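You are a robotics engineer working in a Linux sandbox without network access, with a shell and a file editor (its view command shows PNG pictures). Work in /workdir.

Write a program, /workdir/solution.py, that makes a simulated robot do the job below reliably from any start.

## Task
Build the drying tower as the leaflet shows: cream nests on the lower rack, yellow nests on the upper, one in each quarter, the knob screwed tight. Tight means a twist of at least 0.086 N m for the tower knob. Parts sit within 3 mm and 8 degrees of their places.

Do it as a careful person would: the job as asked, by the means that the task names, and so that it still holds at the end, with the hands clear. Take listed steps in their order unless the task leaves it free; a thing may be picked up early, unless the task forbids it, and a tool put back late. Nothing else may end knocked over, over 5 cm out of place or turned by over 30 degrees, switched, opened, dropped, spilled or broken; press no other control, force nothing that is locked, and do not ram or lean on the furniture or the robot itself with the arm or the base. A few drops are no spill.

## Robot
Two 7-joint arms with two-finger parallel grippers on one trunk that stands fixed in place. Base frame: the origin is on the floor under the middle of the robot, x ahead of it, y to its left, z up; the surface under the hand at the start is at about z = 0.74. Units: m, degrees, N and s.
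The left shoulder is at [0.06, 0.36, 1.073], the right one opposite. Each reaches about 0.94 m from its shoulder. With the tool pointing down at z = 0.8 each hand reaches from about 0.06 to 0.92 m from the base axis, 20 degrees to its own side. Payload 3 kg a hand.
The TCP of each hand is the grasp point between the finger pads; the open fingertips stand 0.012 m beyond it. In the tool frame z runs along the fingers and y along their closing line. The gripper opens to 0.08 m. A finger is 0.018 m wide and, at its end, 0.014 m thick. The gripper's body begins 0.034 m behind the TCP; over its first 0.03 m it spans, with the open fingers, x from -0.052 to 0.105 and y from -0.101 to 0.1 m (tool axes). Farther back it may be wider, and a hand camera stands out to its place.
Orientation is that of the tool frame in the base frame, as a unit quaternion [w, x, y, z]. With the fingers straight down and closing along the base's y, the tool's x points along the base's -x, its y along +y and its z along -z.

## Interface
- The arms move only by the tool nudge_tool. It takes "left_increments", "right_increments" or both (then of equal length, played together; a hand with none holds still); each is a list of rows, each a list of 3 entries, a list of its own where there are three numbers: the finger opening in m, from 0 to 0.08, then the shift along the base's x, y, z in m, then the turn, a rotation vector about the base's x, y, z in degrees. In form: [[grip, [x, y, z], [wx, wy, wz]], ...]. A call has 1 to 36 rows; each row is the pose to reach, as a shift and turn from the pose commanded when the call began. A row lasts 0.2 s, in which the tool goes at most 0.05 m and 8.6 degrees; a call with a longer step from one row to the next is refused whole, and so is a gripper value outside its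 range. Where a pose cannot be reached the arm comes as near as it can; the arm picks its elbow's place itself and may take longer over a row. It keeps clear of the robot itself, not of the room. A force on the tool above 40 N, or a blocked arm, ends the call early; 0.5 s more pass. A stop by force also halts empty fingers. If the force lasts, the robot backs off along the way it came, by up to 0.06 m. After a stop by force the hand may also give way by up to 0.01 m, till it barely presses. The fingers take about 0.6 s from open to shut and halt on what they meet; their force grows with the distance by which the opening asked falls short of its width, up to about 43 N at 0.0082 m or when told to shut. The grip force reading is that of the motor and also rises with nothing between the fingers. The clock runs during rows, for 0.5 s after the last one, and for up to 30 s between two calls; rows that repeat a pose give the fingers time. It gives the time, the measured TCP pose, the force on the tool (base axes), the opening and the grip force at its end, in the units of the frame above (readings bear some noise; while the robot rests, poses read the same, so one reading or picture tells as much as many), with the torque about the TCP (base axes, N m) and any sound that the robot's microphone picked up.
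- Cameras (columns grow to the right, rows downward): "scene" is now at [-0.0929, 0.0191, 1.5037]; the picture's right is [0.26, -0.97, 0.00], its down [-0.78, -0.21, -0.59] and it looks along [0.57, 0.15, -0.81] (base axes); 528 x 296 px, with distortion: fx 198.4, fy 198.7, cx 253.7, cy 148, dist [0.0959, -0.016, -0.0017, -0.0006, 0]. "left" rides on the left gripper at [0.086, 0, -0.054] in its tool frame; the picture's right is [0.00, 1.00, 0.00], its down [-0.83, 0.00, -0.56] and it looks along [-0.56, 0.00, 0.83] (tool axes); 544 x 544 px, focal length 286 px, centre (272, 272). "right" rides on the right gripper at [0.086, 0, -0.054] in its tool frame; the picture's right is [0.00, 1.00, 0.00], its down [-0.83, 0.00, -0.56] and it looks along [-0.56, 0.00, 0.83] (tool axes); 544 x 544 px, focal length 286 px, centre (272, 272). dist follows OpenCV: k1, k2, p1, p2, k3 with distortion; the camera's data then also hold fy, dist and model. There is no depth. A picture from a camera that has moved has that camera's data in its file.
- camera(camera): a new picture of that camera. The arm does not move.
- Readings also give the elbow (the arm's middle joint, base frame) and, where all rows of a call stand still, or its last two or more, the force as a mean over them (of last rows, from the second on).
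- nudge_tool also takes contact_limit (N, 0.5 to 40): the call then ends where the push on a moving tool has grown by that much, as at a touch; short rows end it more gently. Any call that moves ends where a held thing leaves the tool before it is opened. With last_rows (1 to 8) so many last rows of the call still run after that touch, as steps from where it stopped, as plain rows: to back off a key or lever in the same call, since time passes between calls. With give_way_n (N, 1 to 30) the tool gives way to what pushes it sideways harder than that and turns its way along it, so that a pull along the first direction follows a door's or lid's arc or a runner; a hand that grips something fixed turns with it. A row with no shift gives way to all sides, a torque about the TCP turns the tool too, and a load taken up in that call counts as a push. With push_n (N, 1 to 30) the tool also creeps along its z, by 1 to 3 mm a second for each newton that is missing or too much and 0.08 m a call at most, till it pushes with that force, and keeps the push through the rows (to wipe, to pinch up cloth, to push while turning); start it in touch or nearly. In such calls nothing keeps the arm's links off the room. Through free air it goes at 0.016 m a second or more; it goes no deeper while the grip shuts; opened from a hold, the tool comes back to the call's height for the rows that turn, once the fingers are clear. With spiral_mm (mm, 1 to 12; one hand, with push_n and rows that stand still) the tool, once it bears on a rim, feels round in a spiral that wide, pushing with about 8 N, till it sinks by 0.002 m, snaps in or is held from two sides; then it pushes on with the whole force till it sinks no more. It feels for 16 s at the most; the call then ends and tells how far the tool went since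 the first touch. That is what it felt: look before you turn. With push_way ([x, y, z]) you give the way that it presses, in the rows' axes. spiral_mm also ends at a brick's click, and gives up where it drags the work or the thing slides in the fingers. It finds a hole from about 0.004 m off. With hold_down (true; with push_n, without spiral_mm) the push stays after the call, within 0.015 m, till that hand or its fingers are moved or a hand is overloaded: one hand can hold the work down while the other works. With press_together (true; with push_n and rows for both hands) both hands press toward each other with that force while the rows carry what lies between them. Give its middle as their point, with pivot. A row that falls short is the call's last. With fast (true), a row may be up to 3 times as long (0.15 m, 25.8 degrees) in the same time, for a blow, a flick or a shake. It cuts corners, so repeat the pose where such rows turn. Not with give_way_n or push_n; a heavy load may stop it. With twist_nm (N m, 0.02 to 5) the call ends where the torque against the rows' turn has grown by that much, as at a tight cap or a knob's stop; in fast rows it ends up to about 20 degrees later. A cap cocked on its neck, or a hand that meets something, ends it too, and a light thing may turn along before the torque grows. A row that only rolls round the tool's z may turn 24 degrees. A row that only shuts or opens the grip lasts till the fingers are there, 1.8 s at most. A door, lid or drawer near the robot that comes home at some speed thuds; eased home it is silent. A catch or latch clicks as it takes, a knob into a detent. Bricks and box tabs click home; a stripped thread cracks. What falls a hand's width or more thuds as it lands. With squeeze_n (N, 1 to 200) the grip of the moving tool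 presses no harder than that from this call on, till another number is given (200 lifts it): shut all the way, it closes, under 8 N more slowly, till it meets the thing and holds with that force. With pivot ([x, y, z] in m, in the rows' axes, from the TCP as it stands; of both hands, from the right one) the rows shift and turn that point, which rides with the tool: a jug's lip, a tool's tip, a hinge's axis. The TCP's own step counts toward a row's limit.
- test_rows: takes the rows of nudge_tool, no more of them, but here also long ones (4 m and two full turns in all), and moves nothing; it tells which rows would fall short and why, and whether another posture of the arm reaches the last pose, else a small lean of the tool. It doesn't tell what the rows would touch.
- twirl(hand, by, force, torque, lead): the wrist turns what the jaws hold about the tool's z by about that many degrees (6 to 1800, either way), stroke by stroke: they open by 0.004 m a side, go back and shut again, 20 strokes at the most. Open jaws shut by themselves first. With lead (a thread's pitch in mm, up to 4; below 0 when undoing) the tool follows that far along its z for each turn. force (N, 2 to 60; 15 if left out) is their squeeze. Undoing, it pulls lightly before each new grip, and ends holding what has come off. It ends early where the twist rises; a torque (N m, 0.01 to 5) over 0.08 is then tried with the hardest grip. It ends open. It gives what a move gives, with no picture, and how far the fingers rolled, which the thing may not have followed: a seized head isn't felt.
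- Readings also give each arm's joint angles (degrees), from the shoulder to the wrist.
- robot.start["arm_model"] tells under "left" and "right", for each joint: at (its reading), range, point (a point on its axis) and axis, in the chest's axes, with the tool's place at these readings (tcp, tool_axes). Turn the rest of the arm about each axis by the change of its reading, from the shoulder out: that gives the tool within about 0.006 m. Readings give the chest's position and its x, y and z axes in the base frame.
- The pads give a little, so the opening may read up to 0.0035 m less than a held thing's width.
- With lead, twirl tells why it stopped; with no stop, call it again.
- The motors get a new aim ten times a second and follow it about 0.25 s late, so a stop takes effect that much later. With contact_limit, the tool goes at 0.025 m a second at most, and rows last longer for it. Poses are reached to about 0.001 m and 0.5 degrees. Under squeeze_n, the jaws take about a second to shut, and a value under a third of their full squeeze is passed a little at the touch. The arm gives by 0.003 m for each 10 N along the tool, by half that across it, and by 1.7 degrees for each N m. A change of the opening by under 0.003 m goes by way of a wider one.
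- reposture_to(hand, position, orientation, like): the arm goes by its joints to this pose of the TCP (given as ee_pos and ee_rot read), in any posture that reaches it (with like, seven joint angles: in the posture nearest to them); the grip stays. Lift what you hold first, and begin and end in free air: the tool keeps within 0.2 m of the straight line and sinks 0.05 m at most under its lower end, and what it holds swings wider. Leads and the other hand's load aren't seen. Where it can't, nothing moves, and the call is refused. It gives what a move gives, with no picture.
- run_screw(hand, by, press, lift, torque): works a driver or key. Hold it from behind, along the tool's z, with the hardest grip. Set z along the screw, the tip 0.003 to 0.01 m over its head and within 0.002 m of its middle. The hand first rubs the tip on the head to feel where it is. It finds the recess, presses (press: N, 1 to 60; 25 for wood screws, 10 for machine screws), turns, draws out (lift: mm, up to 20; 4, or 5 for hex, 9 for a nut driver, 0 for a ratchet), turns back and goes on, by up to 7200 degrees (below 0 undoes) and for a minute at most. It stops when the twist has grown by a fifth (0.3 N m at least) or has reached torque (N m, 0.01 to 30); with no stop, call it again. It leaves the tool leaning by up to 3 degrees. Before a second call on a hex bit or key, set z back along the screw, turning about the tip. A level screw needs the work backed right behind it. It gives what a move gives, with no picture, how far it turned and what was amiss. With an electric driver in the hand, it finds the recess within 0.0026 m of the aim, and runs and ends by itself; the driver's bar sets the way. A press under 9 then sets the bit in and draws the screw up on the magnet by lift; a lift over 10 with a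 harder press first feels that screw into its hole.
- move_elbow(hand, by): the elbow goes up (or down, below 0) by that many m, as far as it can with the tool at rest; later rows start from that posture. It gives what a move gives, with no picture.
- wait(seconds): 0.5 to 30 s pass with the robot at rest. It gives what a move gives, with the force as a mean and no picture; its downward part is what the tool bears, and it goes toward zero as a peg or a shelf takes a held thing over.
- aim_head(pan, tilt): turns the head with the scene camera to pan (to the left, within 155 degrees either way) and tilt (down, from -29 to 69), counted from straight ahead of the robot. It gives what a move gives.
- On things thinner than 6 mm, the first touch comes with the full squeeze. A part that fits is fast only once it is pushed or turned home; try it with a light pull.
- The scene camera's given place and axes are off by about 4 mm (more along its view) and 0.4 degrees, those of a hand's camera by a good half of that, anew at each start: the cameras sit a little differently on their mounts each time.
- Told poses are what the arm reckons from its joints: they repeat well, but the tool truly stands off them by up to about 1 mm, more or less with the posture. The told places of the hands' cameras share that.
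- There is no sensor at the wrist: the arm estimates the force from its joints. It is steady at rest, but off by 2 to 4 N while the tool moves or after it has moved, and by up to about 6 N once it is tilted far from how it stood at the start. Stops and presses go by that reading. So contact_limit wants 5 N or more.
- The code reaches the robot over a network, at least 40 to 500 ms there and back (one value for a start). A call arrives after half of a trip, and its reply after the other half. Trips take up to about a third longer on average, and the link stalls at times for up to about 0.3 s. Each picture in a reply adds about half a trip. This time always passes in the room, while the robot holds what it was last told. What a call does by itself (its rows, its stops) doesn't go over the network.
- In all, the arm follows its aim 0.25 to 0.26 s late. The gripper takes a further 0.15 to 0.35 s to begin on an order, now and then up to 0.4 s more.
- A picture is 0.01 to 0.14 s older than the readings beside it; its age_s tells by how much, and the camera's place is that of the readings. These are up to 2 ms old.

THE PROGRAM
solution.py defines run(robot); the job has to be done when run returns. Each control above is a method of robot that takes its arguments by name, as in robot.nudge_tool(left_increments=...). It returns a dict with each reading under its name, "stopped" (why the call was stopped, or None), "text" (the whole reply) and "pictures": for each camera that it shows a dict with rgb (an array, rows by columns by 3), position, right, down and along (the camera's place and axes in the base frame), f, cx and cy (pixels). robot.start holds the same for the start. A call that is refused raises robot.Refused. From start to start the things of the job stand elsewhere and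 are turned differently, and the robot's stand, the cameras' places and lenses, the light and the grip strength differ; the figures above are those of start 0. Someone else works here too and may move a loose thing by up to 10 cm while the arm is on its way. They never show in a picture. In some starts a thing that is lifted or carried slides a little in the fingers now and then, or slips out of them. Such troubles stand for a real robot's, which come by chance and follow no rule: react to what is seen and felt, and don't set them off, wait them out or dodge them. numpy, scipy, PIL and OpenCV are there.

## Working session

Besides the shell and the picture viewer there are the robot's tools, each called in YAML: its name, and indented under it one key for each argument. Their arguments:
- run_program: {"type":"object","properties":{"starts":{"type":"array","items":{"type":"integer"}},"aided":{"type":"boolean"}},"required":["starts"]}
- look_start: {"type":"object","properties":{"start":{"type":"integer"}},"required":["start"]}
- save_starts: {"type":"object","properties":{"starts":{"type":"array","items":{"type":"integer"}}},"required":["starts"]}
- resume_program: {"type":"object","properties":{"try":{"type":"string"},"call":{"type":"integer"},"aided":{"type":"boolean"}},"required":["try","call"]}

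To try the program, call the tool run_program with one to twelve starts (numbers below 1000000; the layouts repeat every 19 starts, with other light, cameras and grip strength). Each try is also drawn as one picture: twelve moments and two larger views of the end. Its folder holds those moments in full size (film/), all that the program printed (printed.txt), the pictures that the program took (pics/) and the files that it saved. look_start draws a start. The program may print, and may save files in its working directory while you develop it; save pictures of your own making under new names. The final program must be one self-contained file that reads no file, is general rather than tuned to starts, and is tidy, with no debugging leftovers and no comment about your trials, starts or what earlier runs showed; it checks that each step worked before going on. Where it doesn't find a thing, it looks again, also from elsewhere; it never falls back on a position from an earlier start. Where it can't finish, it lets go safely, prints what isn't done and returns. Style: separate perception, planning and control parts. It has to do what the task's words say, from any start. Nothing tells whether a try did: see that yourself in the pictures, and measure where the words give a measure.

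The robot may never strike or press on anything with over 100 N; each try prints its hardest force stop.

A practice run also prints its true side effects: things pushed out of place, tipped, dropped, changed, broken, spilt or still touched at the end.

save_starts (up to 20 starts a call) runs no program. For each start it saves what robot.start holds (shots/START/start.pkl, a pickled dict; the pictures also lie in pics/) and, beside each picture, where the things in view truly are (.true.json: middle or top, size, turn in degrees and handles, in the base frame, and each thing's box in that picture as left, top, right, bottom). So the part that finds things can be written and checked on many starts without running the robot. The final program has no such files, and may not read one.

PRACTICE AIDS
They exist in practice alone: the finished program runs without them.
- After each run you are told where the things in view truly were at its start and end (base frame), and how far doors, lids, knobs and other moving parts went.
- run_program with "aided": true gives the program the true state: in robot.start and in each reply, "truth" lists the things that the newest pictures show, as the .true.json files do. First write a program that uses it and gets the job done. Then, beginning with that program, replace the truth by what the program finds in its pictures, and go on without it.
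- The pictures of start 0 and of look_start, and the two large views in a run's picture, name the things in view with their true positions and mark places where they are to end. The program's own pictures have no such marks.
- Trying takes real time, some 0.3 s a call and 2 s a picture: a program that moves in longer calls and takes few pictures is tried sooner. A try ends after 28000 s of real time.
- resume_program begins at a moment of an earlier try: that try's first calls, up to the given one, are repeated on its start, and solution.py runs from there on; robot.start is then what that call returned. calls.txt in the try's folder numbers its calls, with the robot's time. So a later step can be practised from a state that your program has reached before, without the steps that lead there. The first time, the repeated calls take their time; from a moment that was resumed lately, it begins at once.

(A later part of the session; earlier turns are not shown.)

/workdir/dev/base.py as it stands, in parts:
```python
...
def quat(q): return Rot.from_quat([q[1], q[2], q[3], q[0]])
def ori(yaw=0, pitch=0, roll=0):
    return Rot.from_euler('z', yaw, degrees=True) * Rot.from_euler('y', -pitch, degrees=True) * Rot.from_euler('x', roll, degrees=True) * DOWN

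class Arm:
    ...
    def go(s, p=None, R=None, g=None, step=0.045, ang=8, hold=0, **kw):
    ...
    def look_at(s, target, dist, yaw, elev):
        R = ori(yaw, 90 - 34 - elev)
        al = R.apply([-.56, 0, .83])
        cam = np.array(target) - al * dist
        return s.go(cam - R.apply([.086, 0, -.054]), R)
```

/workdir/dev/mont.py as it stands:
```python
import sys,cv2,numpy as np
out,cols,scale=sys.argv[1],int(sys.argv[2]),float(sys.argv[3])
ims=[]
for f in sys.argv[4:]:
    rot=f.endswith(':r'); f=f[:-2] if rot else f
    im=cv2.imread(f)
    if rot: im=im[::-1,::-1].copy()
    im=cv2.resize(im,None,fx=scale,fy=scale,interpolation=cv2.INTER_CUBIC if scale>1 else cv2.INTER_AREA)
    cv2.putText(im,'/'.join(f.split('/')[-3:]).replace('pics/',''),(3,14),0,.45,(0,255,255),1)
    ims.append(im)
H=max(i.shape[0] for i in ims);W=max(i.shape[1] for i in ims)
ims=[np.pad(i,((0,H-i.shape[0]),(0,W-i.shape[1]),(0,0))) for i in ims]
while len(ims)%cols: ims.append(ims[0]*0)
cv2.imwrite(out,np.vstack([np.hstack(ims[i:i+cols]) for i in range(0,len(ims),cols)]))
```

View /tmp/m1.png

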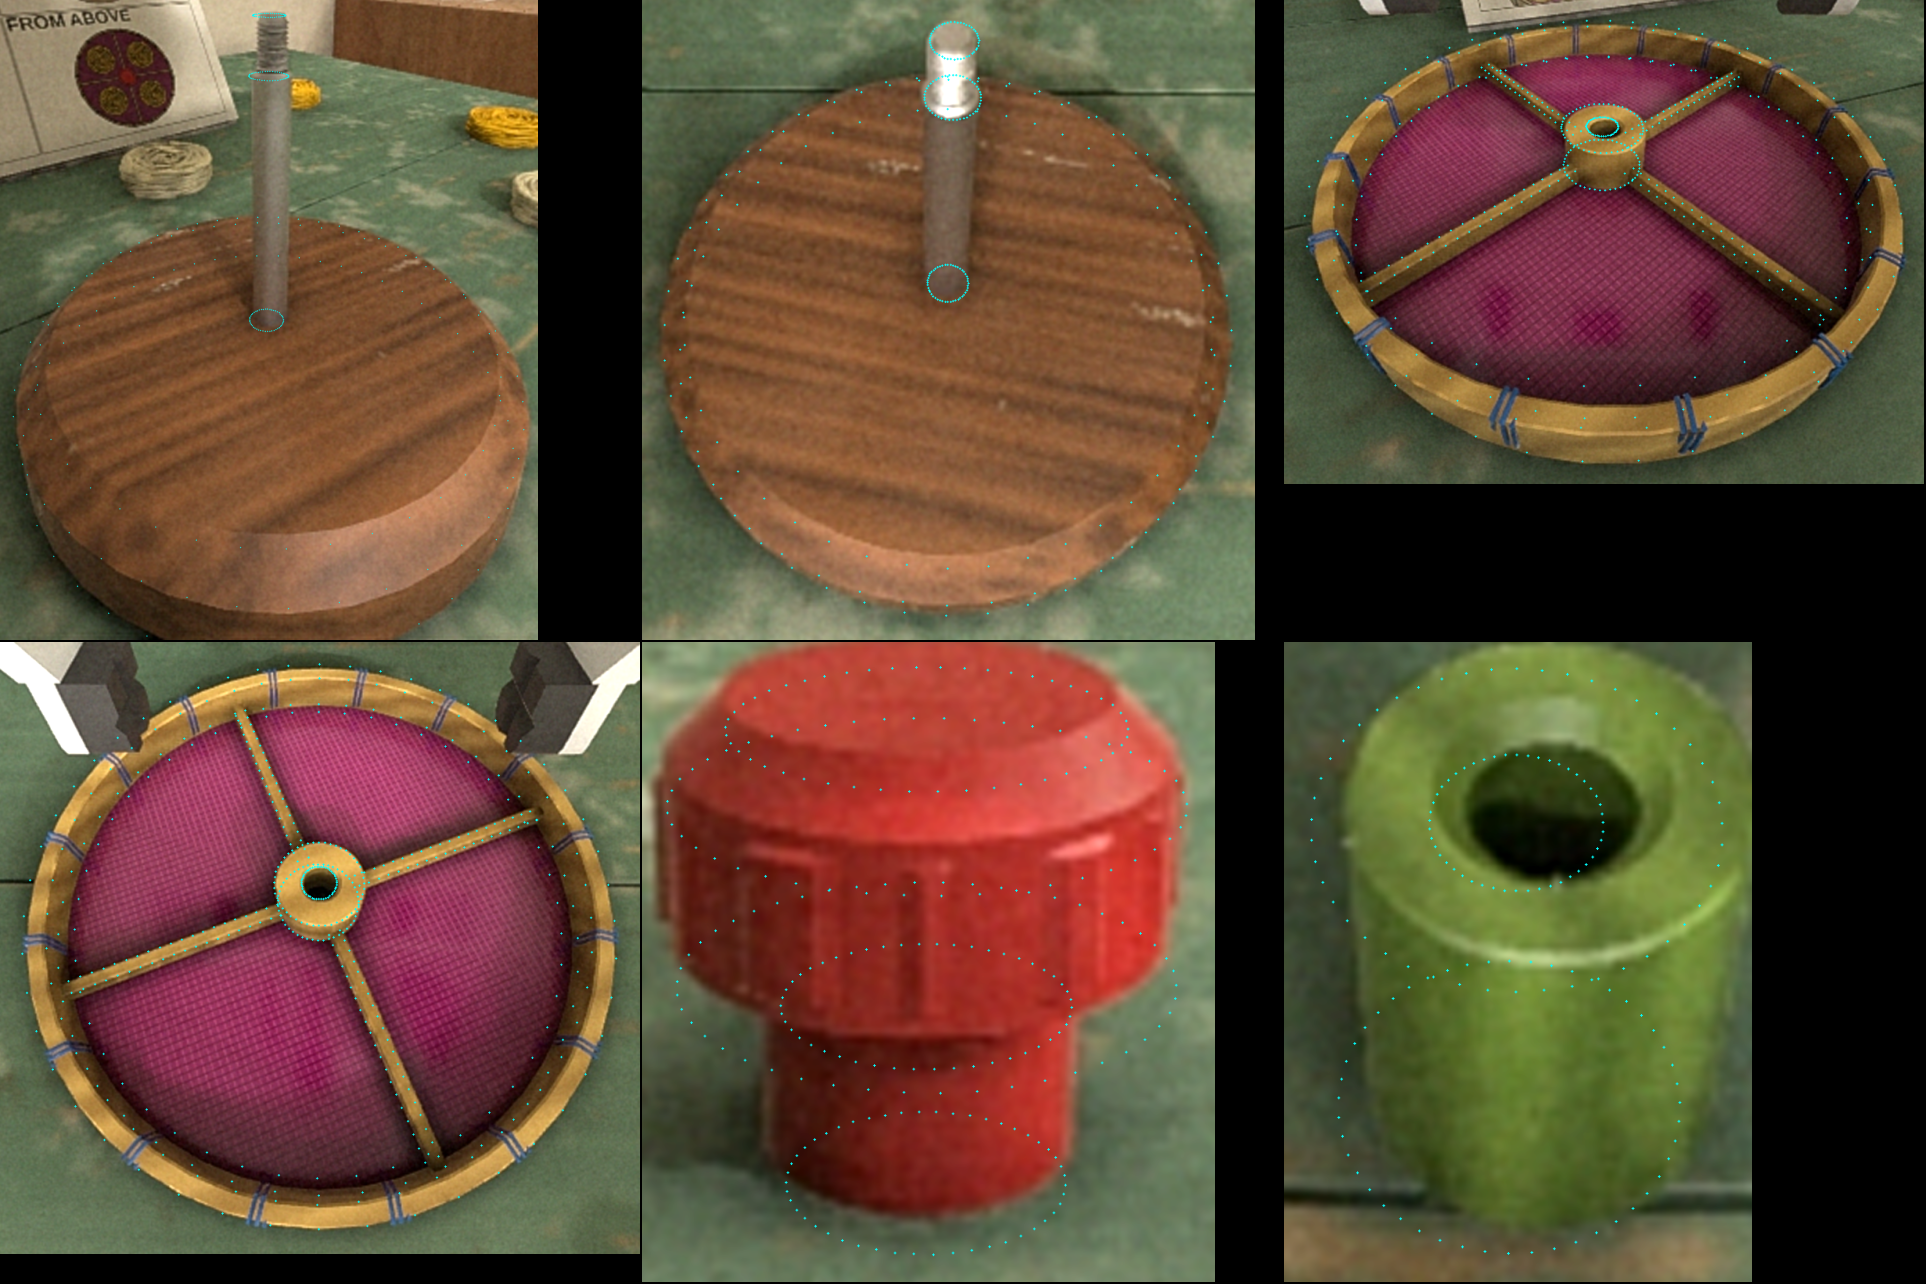

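```bash
cd /workdir; cat dev/base.py > solution.py; cat >> solution.py <<'E'
def run(robot):
    L, R = Arm(robot, 'left'), Arm(robot, 'right')
    T = robot.start['truth']
    if isinstance(T, dict): T = T['things']
    get = lambda n: [t for t in T if n in t['name']]
    def pic(a, n):
        r = robot.camera(camera=a.h)
        p = r['pictures'][a.h]
        pickle.dump(p, open(n + '.pkl', 'wb'))
        cv2.imwrite(n + '.png', p['rgb'][..., ::-1])
        return r
    def say(a, n):
        r = a.last; h = a.h
        print(n, r['time_s'], r[h + '_ee_pos'], 'F', r[h + '_force'], 'M', r[h + '_moment'], 'w', r[h + '_grip_width'], r[h + '_finger_force'], r['stopped'], {k: v for k, v in r.items() if not k.startswith(('left', 'right', 'chest', 'head', 'time', 'text', 'pict', 'truth', 'stopped'))})
    F = np.array(get('foot')[0]['centre'][:2])
    def pick(a, xy, z, yaw, op, sq, n):
        a.go([*xy, .92], ori(yaw), op)
        a.go([*xy, z + .03]); a.go([*xy, z], step=.015, hold=1); say(a, n + ' down')
        a.go(g=0, squeeze_n=sq); say(a, n + ' shut')
        a.go([*xy, .90], step=.03, hold=1); say(a, n + ' up'); pic(a, n + '_held')
    def rack(k, zend):
        t = get('rack')[k]; y = (t['yaw'] + 45) % 90 - 45
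        pick(L, t['centre'][:2], .761, y - 45, .05, 15, 'rack%d' % k)
        L.go([*F, .90], ori(-45)); L.go([*F, .878], hold=1); say(L, 'over'); pic(L, 'rack%d_over' % k)
        L.go([*F, zend], contact_limit=6); say(L, 'in'); pic(L, 'rack%d_in' % k)
        L.go(g=.05, hold=2); say(L, 'open'); print(L.last['text'])
        L.go([*F, .93]); pic(L, 'rack%d_done' % k)
        L.go([.45, .35, 1.0], ori(0))
    def nests(name, zf, off):
        for k, t in enumerate(get(name)):
            q = [-45, 45, 135, 225][k]
            pick(R, t['centre'][:2], .756, 0 if k < 2 else 90, .07, 4, name + str(k))
            u = np.array([np.cos(np.radians(q + 180)), np.sin(np.radians(q + 180))])
            P = F + .051 * u
            yaw = q + 180 + off
            if yaw > 240: yaw -= 360
            R.go([*P, .93], ori(yaw / 2)); R.go(R=ori(yaw)); R.go([*P, zf + .06]); pic(R, name + '%d_over' % k)
            R.go([*P, zf + .017], contact_limit=5); say(R, 'placed'); pic(R, name + '%d_in' % k)
            R.go(g=.058, hold=2); say(R, 'open')
            R.go([*P, .93], step=.03); R.go(R=ori(yaw / 2)); R.go([.5, -.2, .95], ori(0))
    rack(0, .81)
    nests('cream', .765, 0)
    t = get('spacer')[0]
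    pick(L, t['centre'][:2], .776, 0, .05, 10, 'spacer')
    L.go([*F, .92], ori(0)); L.go([*F, .895], hold=1); pic(L, 'spacer_over')
    L.go([*F, .815], contact_limit=6); say(L, 'in'); pic(L, 'spacer_in')
    L.go(g=.05, hold=2); L.go([*F, .93]); pic(L, 'spacer_done')
    rack(1, .83)
E
```

```text
(no output)
```

run_program:
  starts: [0]
  aided: true

```text
start 0: the program ran to its end; ended at 169 s after 108 calls; force stops 0; side effects: none; picture: runs/004_start0/film.png
truly, at the start (base frame, m): tower foot middle [0.574, 0.09, 0.796], turned -101.0 degrees; pink mesh rack middle [0.408, 0.353, 0.75], turned -90.0 degrees; cream steamed nest middle [0.369, -0.069, 0.748], turned 12.0 degrees; cream steamed nest middle [0.559, -0.09, 0.748], turned 50.0 degrees; cream steamed nest middle [0.437, 0.047, 0.748], turned -3.0 degrees; cream steamed nest middle [0.722, 0.038, 0.748], turned -102.0 degrees; pink mesh rack middle [0.642, 0.33, 0.75], turned -68.0 degrees; yellow steamed nest middle [0.471, -0.063, 0.748], turned -176.0 degrees; yellow steamed nest middle [0.371, -0.237, 0.748], turned 54.0 degrees; yellow steamed nest middle [0.636, -0.181, 0.748], turned -101.0 degrees; yellow steamed nest middle [0.795, -0.126, 0.748], turned 15.0 degrees; bamboo spacer middle [0.485, 0.209, 0.757], turned 74.0 degrees; tower knob middle [0.335, 0.094, 0.757], turned -47.0 degrees; sunflower oil bottle middle [0.858, -0.5, 0.936], turned -80.0 degrees; lid middle [0.638, -0.6, 0.888], turned -90.0 degrees; sample tin middle [0.638, -0.6, 0.84], turned -90.0 degrees
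truly, at the end (base frame, m): tower foot middle [0.576, 0.091, 0.796], turned -101.0 degrees; pink mesh rack middle [0.576, 0.091, 0.774], turned -86.0 degrees; cream steamed nest middle [0.539, 0.125, 0.776], turned 149.0 degrees; cream steamed nest middle [0.54, 0.053, 0.776], turned -84.0 degrees; cream steamed nest middle [0.61, 0.052, 0.776], turned -138.0 degrees; pink mesh rack middle [0.576, 0.091, 0.828], turned -90.0 degrees; yellow steamed nest middle [0.471, -0.063, 0.748], turned -176.0 degrees; yellow steamed nest middle [0.371, -0.237, 0.748], turned 54.0 degrees; yellow steamed nest middle [0.636, -0.181, 0.748], turned -101.0 degrees; yellow steamed nest middle [0.795, -0.126, 0.748], turned 15.0 degrees; tower knob middle [0.335, 0.094, 0.757], turned -47.0 degrees; slotted ribbon die middle [0.44, 0.58, 0.747], turned -60.0 degrees; ribbed sleeve middle [0.55, 0.58, 0.759], turned -90.0 degrees; brass noodle die middle [0.4, 0.66, 0.747], turned -90.0 degrees; pipe barrel middle [0.62, 0.67, 0.792], turned -90.0 degrees; lid middle [0.638, -0.6, 0.888], turned -90.0 degrees
 0.7761] F [1.3, 0.1, 0.0] M [-0.19, 0.16, -0.03] w 0.0498 0.1 None {}
spacer shut 140.5 [0.4847, 0.2085, 0.7762] F [1.0, -0.2, 0.1] M [-0.16, 0.16, -0.01] w 0.0249 8.5 None {}
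spacer up 142.3 [0.4839, 0.2089, 0.9004] F [-0.2, -0.2, -1.1] M [-0.26, -0.05, 0.09] w 0.0249 9.0 None {}
STOP stopped in row 1 (left hand): the force on the tool changed by as much as was asked; the commanded pose now lies on the row's line, as far along as the tool got
in 147.0 [0.5735, 0.0901, 0.8698] F [1.3, 1.0, -1.4] M [-0.22, -0.16, 0.02] w 0.0249 8.8 stopped in row 1 (left hand): the force on the tool changed by as much as was asked; the commanded pose now lies on the row's line, as far along as the tool got {}
rack1 down 154.8 [0.6421, 0.3289, 0.7608] F [0.8, 1.4, -1.4] M [-0.26, -0.02, 0.04] w 0.0501 0.0 None {}
rack1 shut 157.4 [0.642, 0.3289, 0.7609] F [0.5, 1.1, -1.4] M [-0.09, -0.03, 0.11] w 0.027 12.8 None {}
rack1 up 159.2 [0.643, 0.3294, 0.9] F [0.6, 1.0, -1.9] M [-0.15, -0.07, 0.11] w 0.027 13.5 None {}
over 162.2 [0.5741, 0.0891, 0.8782] F [0.3, 1.9, -1.0] M [-0.33, -0.01, 0.11] w 0.027 13.0 None {}
STOP stopped in row 2 (left hand): the force on the tool changed by as much as was asked; the commanded pose now lies on the row's line, as far along as the tool got
in 164.2 [0.5753, 0.0897, 0.8557] F [0.6, 0.7, -1.7] M [-0.19, 0.04, 0.09] w 0.027 13.0 stopped in row 2 (left hand): the force on the tool changed by as much as was asked; the commanded pose now lies on the row's line, as far along as the tool got {}
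open 165.8 [0.5744, 0.0894, 0.8553] F [1.0, 0.3, -1.1] M [-0.16, 0.02, 0.05] w 0.0498 0.0 None {}
time_s: 165.8
left_ee_pos: [0.5744, 0.0894, 0.8553]
left_ee_rot: [-0.001, 0.382, 0.924, -0.003]
left_force: [1.0, 0.3, -1.1]
left_mean force: [1.21, 0.52, -1.28]
left_moment: [-0.16, 0.02, 0.05]
left_grip_width: 0.0498
left_finger_force: 0.0
left_joint angles: [16.4, 24.5, 11.2, 120.5, -7.4, 35.7, -12.2]
left_elbow: [0.2519, 0.287, 1.327]
right_ee_pos: [0.4996, -0.1995, 0.9496]
right_ee_rot: [-0.003, -0.004, 1.0, 0.001]
right_force: [-1.0, -1.1, 1.3]
right_mean force: [-1.08, -0.89, 1.32]
right_moment: [0.14, -0.18, -0.04]
right_grip_width: 0.0576
right_finger_force: 0.1
right_joint angles: [18.3, -2.8, 1.7, 141.8, 0.4, 41.3, 19.3]
right_elbow: [0.123, -0.337, 1.3929]
left joints allow a turn about the tool's z of: [230.0, -170.0]
chest position: [0.0002, 0.0002, 1.0728]
chest axes: [[1.0, 0.0, 0.0], [0.0, 1.0, 0.0], [0.0, 0.0, 1.0]]
head pan, tilt: [15.0, 54.2]
```

```bash
cd /workdir/runs/004_start0; cut -c1-150 printed.txt | grep -v ^STOP | head -42; python3 /workdir/dev/mont.py /tmp/m1.png 4 0.85 rack0_{held,over,in,done}.png:r cream0_{held,over,in}.png:r cream3_in.png:r spacer_{held,over,in,done}.png:r rack1_{held,over,in,done}.png:r
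```

```text
rack0 down 4.4 [0.4077, 0.3523, 0.7608] F [1.5, 0.4, -0.7] M [-0.26, 0.07, 0.04] w 0.0501 0.0 None {}
rack0 shut 7.0 [0.4076, 0.3523, 0.7608] F [1.3, 0.9, -0.3] M [-0.32, 0.13, 0.0] w 0.027 12.9 None {}
rack0 up 8.8 [0.4076, 0.3536, 0.9002] F [-0.1, 0.2, -3.2] M [-0.27, -0.13, 0.06] w 0.027 13.0 None {}
over 13.3 [0.5737, 0.0901, 0.8785] F [1.6, 0.1, -1.7] M [-0.05, 0.07, 0.08] w 0.027 12.7 None {}
in 16.9 [0.5736, 0.0901, 0.8159] F [0.6, 1.6, -0.1] M [-0.39, -0.09, 0.05] w 0.027 12.4 stopped in row 2 (left hand): the force on the tool changed by
open 18.6 [0.5736, 0.09, 0.8159] F [0.4, 1.5, -0.3] M [-0.39, -0.11, 0.05] w 0.0498 0.1 None {}
time_s: 18.6
left_ee_pos: [0.5736, 0.09, 0.8159]
left_ee_rot: [0.0, 0.384, 0.924, 0.0]
left_force: [0.4, 1.5, -0.3]
left_mean force: [0.53, 1.5, -0.19]
left_moment: [-0.39, -0.11, 0.05]
left_grip_width: 0.0498
left_finger_force: 0.1
left_joint angles: [25.4, 28.8, 2.2, 120.3, -2.1, 30.9, -15.9]
left_elbow: [0.2608, 0.261, 1.31]
right_ee_pos: [0.6414, -0.2704, 1.0119]
right_ee_rot: [0.0, 0.0, 1.0, 0.0]
right_force: [-1.3, 1.2, 0.6]
right_mean force: [-1.21, 1.1, 0.49]
right_moment: [0.03, -0.29, 0.05]
right_grip_width: 0.0801
right_finger_force: 0.1
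right_joint angles: [5.3, 10.3, 3.6, 114.4, -0.8, 55.3, 9.3]
right_elbow: [0.196, -0.3421, 1.369]
left joints allow a turn about the tool's z of: [230.0, -170.0]
chest position: [0.0002, 0.0002, 1.0728]
chest axes: [[1.0, 0.0, 0.0], [0.0, 1.0, 0.0], [0.0, 0.0, 1.0]]
head pan, tilt: [15.0, 54.2]
cream0 down 26.8 [0.3688, -0.0694, 0.7563] F [-0.9, 0.8, 1.7] M [-0.09, -0.25, 0.03] w 0.0699 0.0 None {}
cream0 shut 30.3 [0.3688, -0.0693, 0.7564] F [-1.4, 0.9, 2.1] M [-0.08, -0.27, 0.01] w 0.0492 4.5 None {}
cream0 up 32.0 [0.3691, -0.0681, 0.8998] F [-1.7, -0.1, -0.4] M [0.16, -0.27, -0.04] w 0.0492 5.0 None {}
placed 40.6 [0.5381, 0.1272, 0.7871] F [-1.4, 0.3, 1.3] M [0.05, -0.29, 0.02] w 0.0492 5.3 stopped in row 1 (right hand): the force on the tool change
open 42.3 [0.5385, 0.1261, 0.7874] F [-0.7, 1.0, 0.0] M [-0.07, -0.22, 0.09] w 0.0582 0.0 None {}
cream1 down 52.5 [0.5585, -0.0911, 0.7558] F [-0.7, 0.8, 1.8] M [0.1, -0.25, -0.07] w 0.0702 0.0 None {}
cream1 shut 57.5 [0.5585, -0.0911, 0.7558] F [-0.7, 0.8, 1.2] M [0.11, -0.25, -0.07] w 0.0498 6.0 None {}
cream1 up 59.3 [0.5586, -0.0907, 0.9] F [-1.4, 0.5, -0.5] M [-0.04, -0.33, -0.04] w 0.0498 6.1 None {}
placed 70.2 [0.5383, 0.0537, 0.7876] F [-1.1, 0.3, 1.7] M [0.0, -0.23, -0.1] w 0.0498 5.9 stopped in row 1 (right hand): the force on the tool changed
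open 72.4 [0.5375, 0.0533, 0.7878] F [-0.7, -0.2, 0.6] M [-0.03, -0.13, -0.14] w 0.057 0.0 None {}
cream2 down 87.8 [0.4358, 0.047, 0.7608] F [-7.8, -1.9, 12.6] M [0.26, -0.95, 0.03] w 0.0693 0.0 None {}
cream2 shut 90.6 [0.4364, 0.0467, 0.7554] F [-1.0, 0.4, 1.1] M [0.07, -0.23, -0.05] w 0.0504 3.6 None {}
cream2 up 92.4 [0.4361, 0.0461, 0.8999] F [-1.6, 1.9, 0.9] M [-0.03, -0.25, 0.02] w 0.0504 3.1 None {}
```

View /tmp/m1.png

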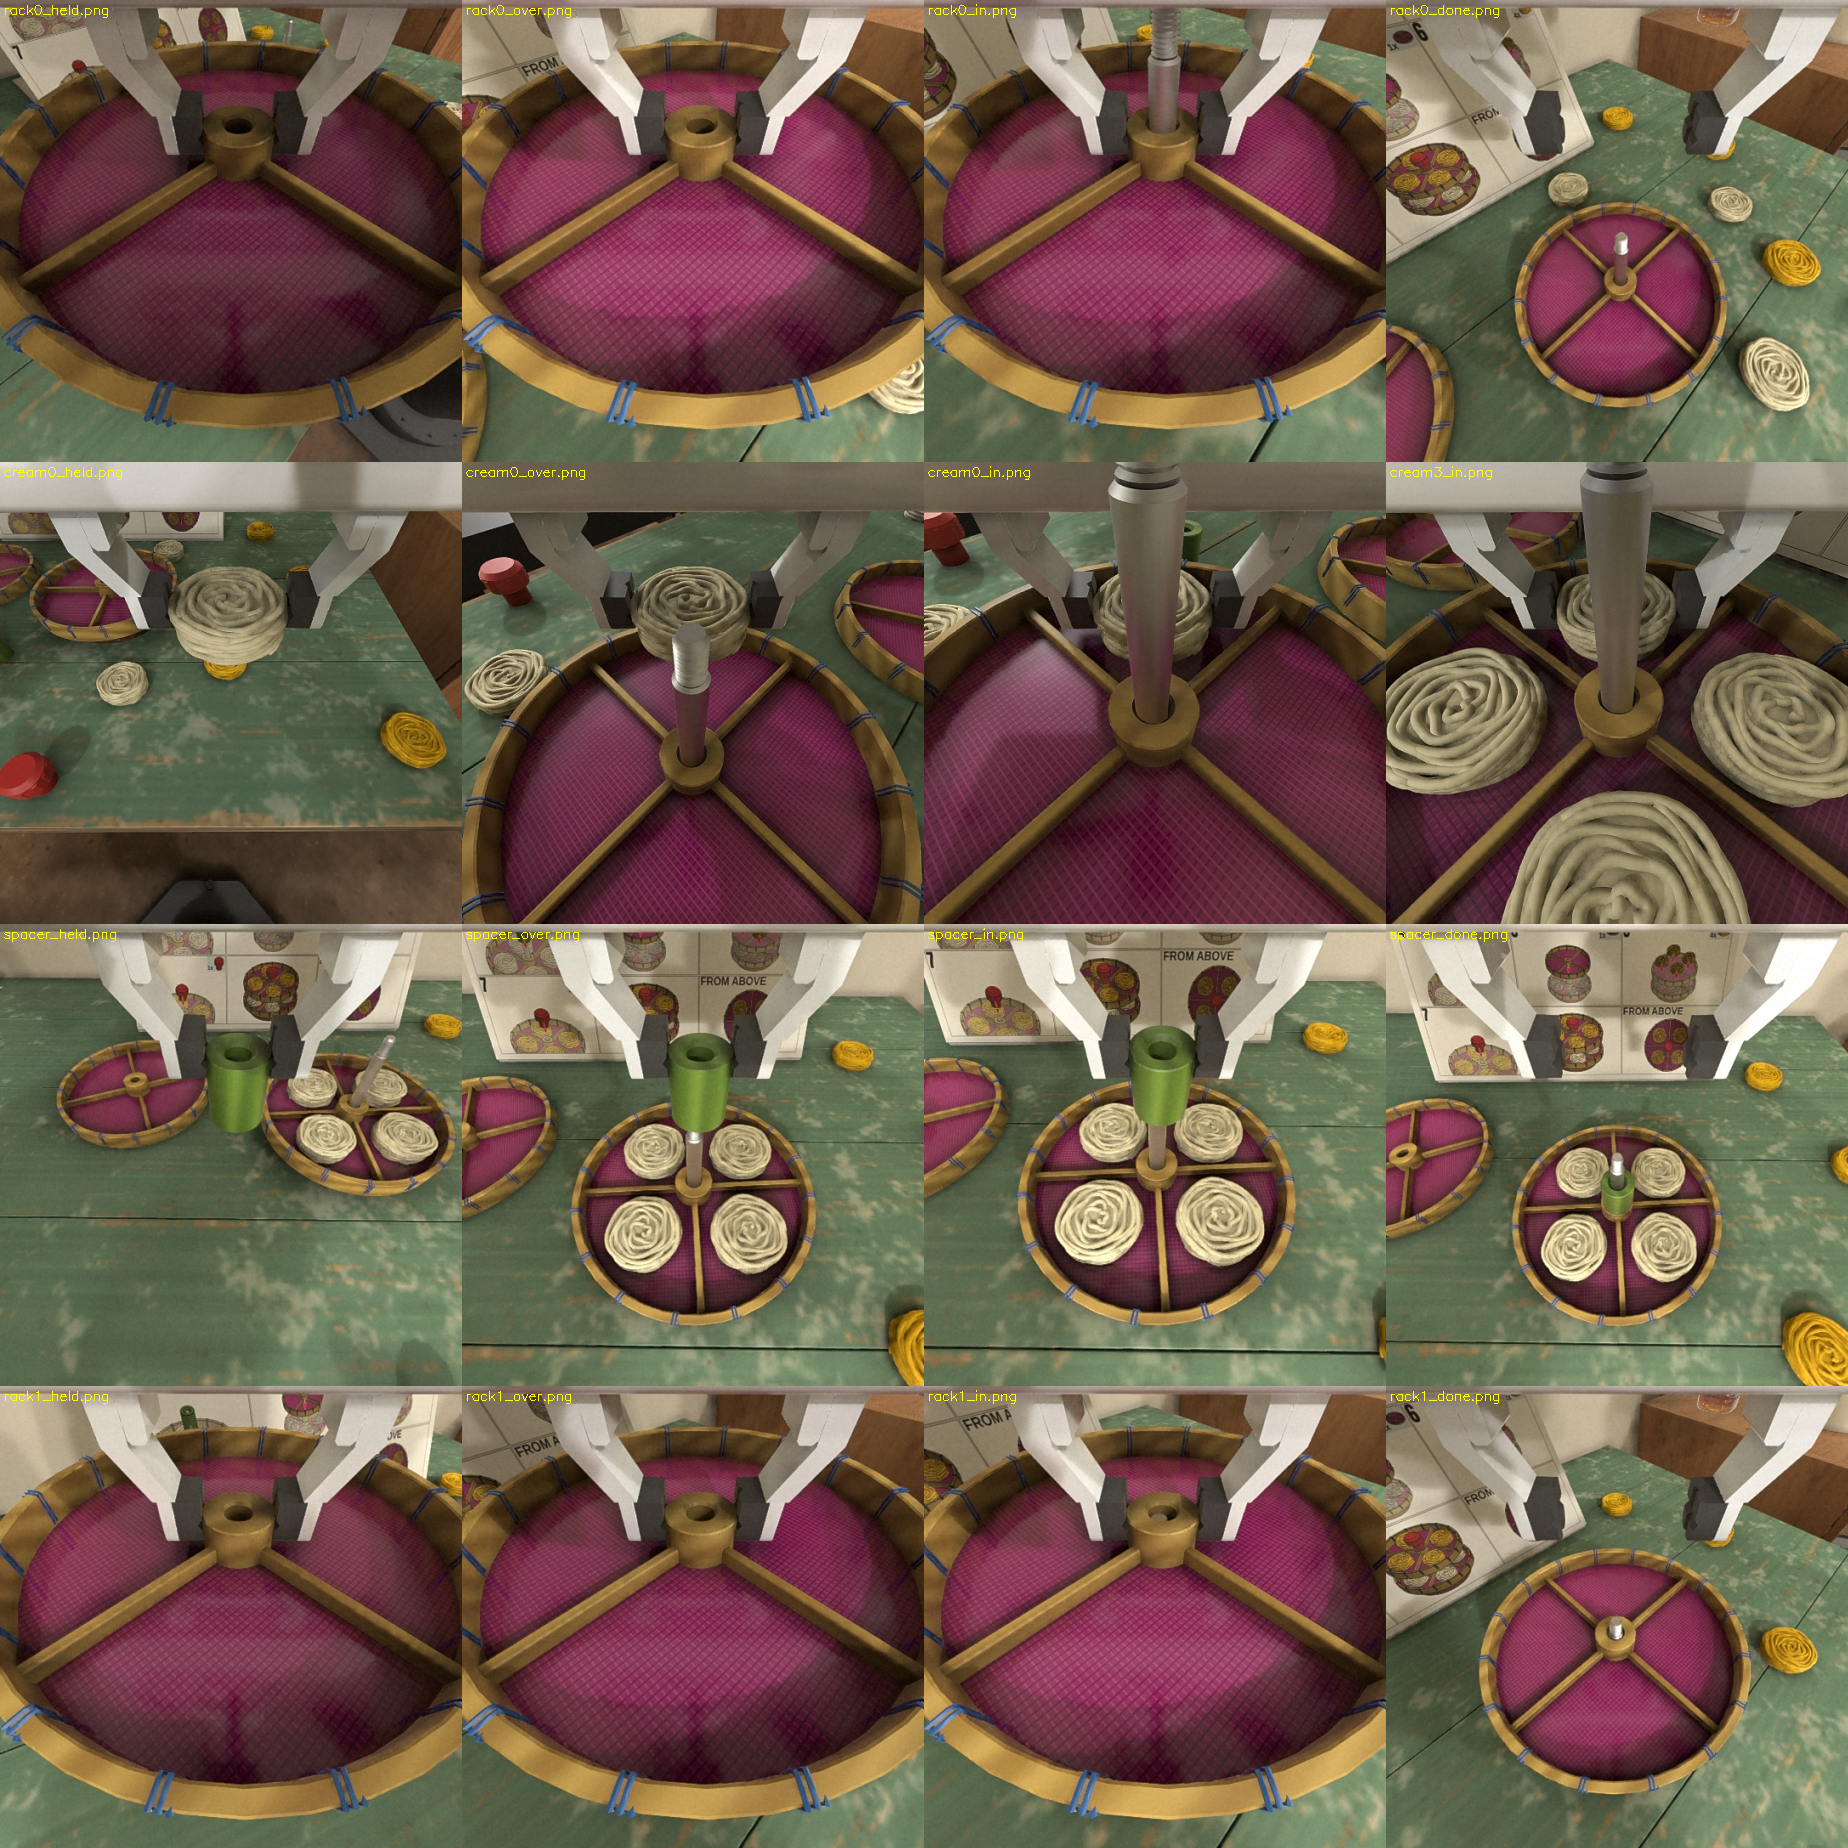

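```bash
cd /workdir; cat dev/base.py > dev/base2.py; cat >> dev/base2.py <<'E'
def setup(robot):
    global L, R, RB
    RB = robot
    L, R = Arm(robot, 'left'), Arm(robot, 'right')
    return L, R
def pic(a, n):
    r = RB.camera(camera=a.h)
    p = r['pictures'][a.h]
    pickle.dump(p, open(n + '.pkl', 'wb'))
    cv2.imwrite(n + '.png', p['rgb'][..., ::-1])
    return r
def say(a, n):
    r = a.last; h = a.h
    print(n, r['time_s'], r[h + '_ee_pos'], 'F', r[h + '_force'], 'M', r[h + '_moment'], 'w', r[h + '_grip_width'], r[h + '_finger_force'], r['stopped'], {k: v for k, v in r.items() if not k.startswith(('left', 'right', 'chest', 'head', 'time', 'text', 'pict', 'truth', 'stopped'))})
def pick(a, xy, z, yaw, op, sq, n):
    a.go([*xy, .92], ori(yaw), op)
    a.go([*xy, z + .03]); a.go([*xy, z], step=.015, hold=1); say(a, n + ' down')
    a.go(g=0, squeeze_n=sq); say(a, n + ' shut')
    a.go([*xy, .90], step=.03, hold=1); say(a, n + ' up'); pic(a, n + '_held')
def sync(a, r):
    a.last = r; a.p = np.array(r[a.h + '_ee_pos']); a.R = quat(r[a.h + '_ee_rot']); a.g = min(.08, r[a.h + '_grip_width'])
E
cat dev/base2.py > solution.py; cat >> solution.py <<'E'
def run(robot):
    L, R = setup(robot)
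    F = np.array([.576, .091])
    pick(L, [.335, .094], .765, -45, .06, 15, 'knob')
    L.go([*F, .91], ori(-30)); L.go([*F, .886], hold=1); pic(L, 'over')
    R.look_at([*F, .85], .25, 60, 25)
    L.go([*F, .85], contact_limit=5); say(L, 'in'); pic(L, 'in'); pic(R, 'rin')
    for k in range(4):
        r = robot.twirl(hand='left', by=1080, force=15, torque=.12, lead=1.25); sync(L, r); say(L, 'tw'); 
        if k == 0: print(r['text'])
        r2 = pic(R, 'r%d' % k)
        print([t for t in r2['truth'] if 'knob' in t['name'] or 'foot' in t['name'] or 'rack' in t['name']])
        if r['stopped']: break
    L.go([*F, .95])
E
```

```text
(no output)
```

resume_program:
  try: "004_start0"
  call: 108
  aided: true

```text
start 0: the program ran to its end; ended at 373 s after 20 calls; force stops 0; side effects: none; picture: runs/005_start0/film.png
truly, at the start (base frame, m): tower foot middle [0.574, 0.09, 0.796], turned -101.0 degrees; pink mesh rack middle [0.408, 0.353, 0.75], turned -90.0 degrees; cream steamed nest middle [0.369, -0.069, 0.748], turned 12.0 degrees; cream steamed nest middle [0.559, -0.09, 0.748], turned 50.0 degrees; cream steamed nest middle [0.437, 0.047, 0.748], turned -3.0 degrees; cream steamed nest middle [0.722, 0.038, 0.748], turned -102.0 degrees; pink mesh rack middle [0.642, 0.33, 0.75], turned -68.0 degrees; yellow steamed nest middle [0.471, -0.063, 0.748], turned -176.0 degrees; yellow steamed nest middle [0.371, -0.237, 0.748], turned 54.0 degrees; yellow steamed nest middle [0.636, -0.181, 0.748], turned -101.0 degrees; yellow steamed nest middle [0.795, -0.126, 0.748], turned 15.0 degrees; bamboo spacer middle [0.485, 0.209, 0.757], turned 74.0 degrees; tower knob middle [0.335, 0.094, 0.757], turned -47.0 degrees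; sunflower oil bottle middle [0.858, -0.5, 0.936], turned -80.0 degrees; lid middle [0.638, -0.6, 0.888], turned -90.0 degrees; sample tin middle [0.638, -0.6, 0.84], turned -90.0 degrees
truly, at the end (base frame, m): tower foot middle [0.575, 0.091, 0.796], turned -106.0 degrees; pink mesh rack middle [0.575, 0.092, 0.774], turned -92.0 degrees; cream steamed nest middle [0.537, 0.057, 0.776], turned -89.0 degrees; cream steamed nest middle [0.606, 0.049, 0.776], turned -143.0 degrees; pink mesh rack middle [0.575, 0.092, 0.828], turned -95.0 degrees; yellow steamed nest middle [0.471, -0.063, 0.748], turned -176.0 degrees; yellow steamed nest middle [0.371, -0.237, 0.748], turned 54.0 degrees; yellow steamed nest middle [0.636, -0.181, 0.748], turned -101.0 degrees; yellow steamed nest middle [0.795, -0.126, 0.748], turned 15.0 degrees; tower knob middle [0.575, 0.091, 0.855], turned 93.0 degrees; leaflet middle [0.885, 0.156, 0.873], turned -89.0 degrees
9537]
right_ee_rot: [0.233, -0.481, 0.835, 0.132]
right_force: [-2.0, 0.4, 0.8]
right_mean force: [-2.03, 0.62, 0.92]
right_moment: [0.1, -0.42, -0.03]
right_grip_width: 0.0576
right_finger_force: 0.0
right_joint angles: [23.2, 7.4, 17.4, 137.0, 50.7, 10.1, -68.1]
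right_elbow: [0.159, -0.2902, 1.376]
chest position: [0.0002, 0.0002, 1.0728]
chest axes: [[1.0, 0.0, 0.0], [0.0, 1.0, 0.0], [0.0, 0.0, 1.0]]
head pan, tilt: [15.0, 54.2]
fingers rolled: 1080.0
strokes: 7
[{'name': 'tower foot', 'centre': [0.576, 0.091, 0.796], 'size': [0.14, 0.14, 0.111], 'yaw': -101.0, 'tilt': 0, 'foot_top_z': [0.74, 0.851]}, {'name': 'pink mesh rack', 'centre': [0.576, 0.092, 0.774], 'size': [0.18, 0.18, 0.02], 'yaw': -87.0, 'tilt': 0, 'foot_top_z': [0.764, 0.784]}, {'name': 'pink mesh rack', 'centre': [0.576, 0.092, 0.828], 'size': [0.18, 0.18, 0.02], 'yaw': -90.0, 'tilt': 0, 'foot_top_z': [0.818, 0.838]}, {'name': 'tower knob', 'centre': [0.576, 0.091, 0.859], 'size': [0.034, 0.034, 0.034], 'yaw': -36.0, 'tilt': 0, 'foot_top_z': [0.842, 0.876]}]
tw 322.8 [0.5757, 0.092, 0.8706] F [-0.4, 0.9, 1.5] M [-0.29, -0.08, 0.06] w 0.0513 0.1 None {'fingers rolled': 940.0, 'strokes': 6}
[{'name': 'tower foot', 'centre': [0.576, 0.091, 0.796], 'size': [0.14, 0.14, 0.111], 'yaw': -103.0, 'tilt': 0, 'foot_top_z': [0.74, 0.851]}, {'name': 'pink mesh rack', 'centre': [0.576, 0.091, 0.774], 'size': [0.18, 0.18, 0.02], 'yaw': -88.0, 'tilt': 0, 'foot_top_z': [0.764, 0.784]}, {'name': 'pink mesh rack', 'centre': [0.576, 0.091, 0.828], 'size': [0.18, 0.18, 0.02], 'yaw': -92.0, 'tilt': 0, 'foot_top_z': [0.818, 0.838]}, {'name': 'tower knob', 'centre': [0.576, 0.091, 0.856], 'size': [0.034, 0.034, 0.034], 'yaw': 102.0, 'tilt': 0, 'foot_top_z': [0.839, 0.873]}]
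tw 372.3 [0.575, 0.0916, 0.8702] F [0.3, 1.3, -0.3] M [-0.39, 0.03, 0.03] w 0.0513 0.1 the twist at the wrist rose to the torque asked for {'fingers rolled': 364.0, 'strokes': 5}
[{'name': 'tower foot', 'centre': [0.575, 0.091, 0.796], 'size': [0.14, 0.14, 0.111], 'yaw': -106.0, 'tilt': 0, 'foot_top_z': [0.74, 0.851]}, {'name': 'pink mesh rack', 'centre': [0.575, 0.092, 0.774], 'size': [0.18, 0.18, 0.02], 'yaw': -92.0, 'tilt': 0, 'foot_top_z': [0.764, 0.784]}, {'name': 'pink mesh rack', 'centre': [0.575, 0.092, 0.828], 'size': [0.18, 0.18, 0.02], 'yaw': -95.0, 'tilt': 0, 'foot_top_z': [0.818, 0.838]}, {'name': 'tower knob', 'centre': [0.575, 0.091, 0.855], 'size': [0.034, 0.034, 0.034], 'yaw': 93.0, 'tilt': 0, 'foot_top_z': [0.838, 0.872]}]
```

```bash
cd /workdir/runs/005_start0; cut -c1-250 printed.txt | head -20; python3 /workdir/dev/mont.py /tmp/m1.png 4 0.85 knob_held.png:r over.png:r in.png:r rin.png:r r0.png:r r1.png:r r2.png:r
```

```text
knob down 173.5 [0.3354, 0.0942, 0.7646] F [0.2, 0.4, -1.1] M [-0.17, -0.06, -0.04] w 0.06 0.1 None {}
knob shut 176.3 [0.3353, 0.0942, 0.7645] F [0.3, 0.6, -0.8] M [-0.2, -0.03, -0.03] w 0.0333 12.5 None {}
knob up 178.1 [0.3354, 0.0935, 0.9003] F [1.1, -0.5, -1.2] M [-0.16, 0.02, 0.08] w 0.0333 12.0 None {}
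STOP stopped in row 1 (left hand): the force on the tool changed by as much as was asked; the commanded pose now lies on the row's line, as far along as the tool got
in 185.0 [0.577, 0.091, 0.8743] F [-1.7, 0.1, -0.3] M [-0.2, -0.28, 0.13] w 0.0333 12.7 stopped in row 1 (left hand): the force on the tool changed by as much as was asked; the commanded pose now lies on the row's line, as far along as the tool got {
tw 254.5 [0.5766, 0.0917, 0.8714] F [0.1, -0.9, -0.9] M [-0.11, -0.06, 0.07] w 0.0513 0.0 None {'fingers rolled': 1080.0, 'strokes': 7}
time_s: 254.5
left_ee_pos: [0.5766, 0.0917, 0.8714]
left_ee_rot: [0.003, 0.96, -0.279, -0.001]
left_force: [0.1, -0.9, -0.9]
left_mean force: [-0.13, -0.91, -1.08]
left_moment: [-0.11, -0.06, 0.07]
left_grip_width: 0.0513
left_finger_force: 0.0
left_joint angles: [-16.2, 30.9, 44.4, 119.0, -31.6, 42.4, -164.1]
left_elbow: [0.281, 0.364, 1.3139]
right_ee_pos: [0.5134, -0.0178, 0.9537]
right_ee_rot: [0.233, -0.481, 0.835, 0.132]
right_force: [-2.0, 0.4, 0.8]
right_mean force: [-2.03, 0.62, 0.92]
```

View /tmp/m1.png

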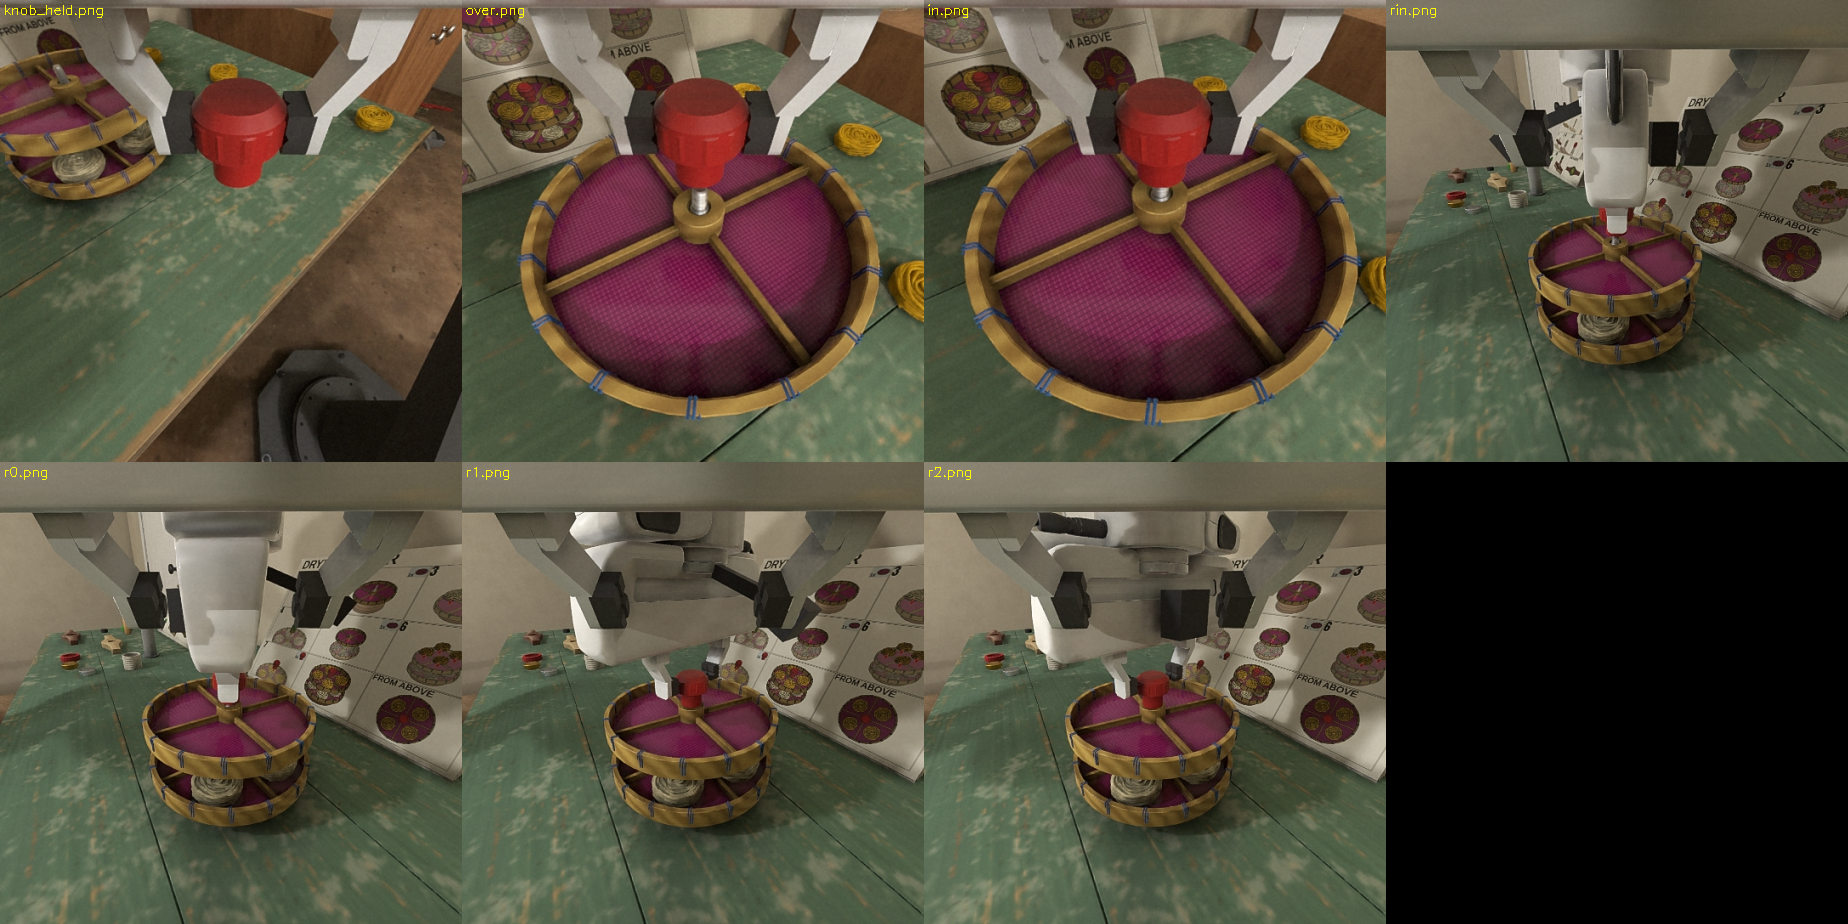

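```bash
cd /workdir; tail -12 runs/005_start0/calls.txt; cat dev/base2.py > solution.py; cat >> solution.py <<'E'
import time
def run(robot):
    L, R = setup(robot)
    t0 = time.time()
    def mz(n=6):
        return np.round([robot.wait(seconds=.5)['left_moment'][2] for _ in range(n)], 2)
    def tr():
        r2 = robot.camera(camera='right')
        return [(t['name'][:7], t['yaw']) for t in r2['truth'] if 'knob' in t['name'] or 'foot' in t['name'] or 'rack' in t['name']]
    print('free', mz(), tr())
    R0 = L.R
    L.go(R=Rot.from_euler('z', 40, degrees=True) * L.R); print('free ccw', mz())
    L.go(R=Rot.from_euler('z', -10, degrees=True) * L.R); print('free cw', mz())
    L.go(g=0, squeeze_n=200); say(L, 'shut'); print('shut', mz(), tr())
    for k in range(9):
        L.go(R=Rot.from_euler('z', -3, degrees=True) * L.R, ang=1.5); m = mz(); print(k, m, m.mean().round(3), tr(), time.time() - t0)
    L.go(g=.05); print('open', mz(), tr())
E
```

```text
117 181.1 s camera
118 183.6 s nudge_tool
119 185.0 s nudge_tool
120 185.0 s camera
121 185.1 s camera
122 254.5 s twirl
123 254.6 s camera
124 322.8 s twirl
125 322.8 s camera
126 372.3 s twirl
127 372.4 s camera
128 373.4 s nudge_tool
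```

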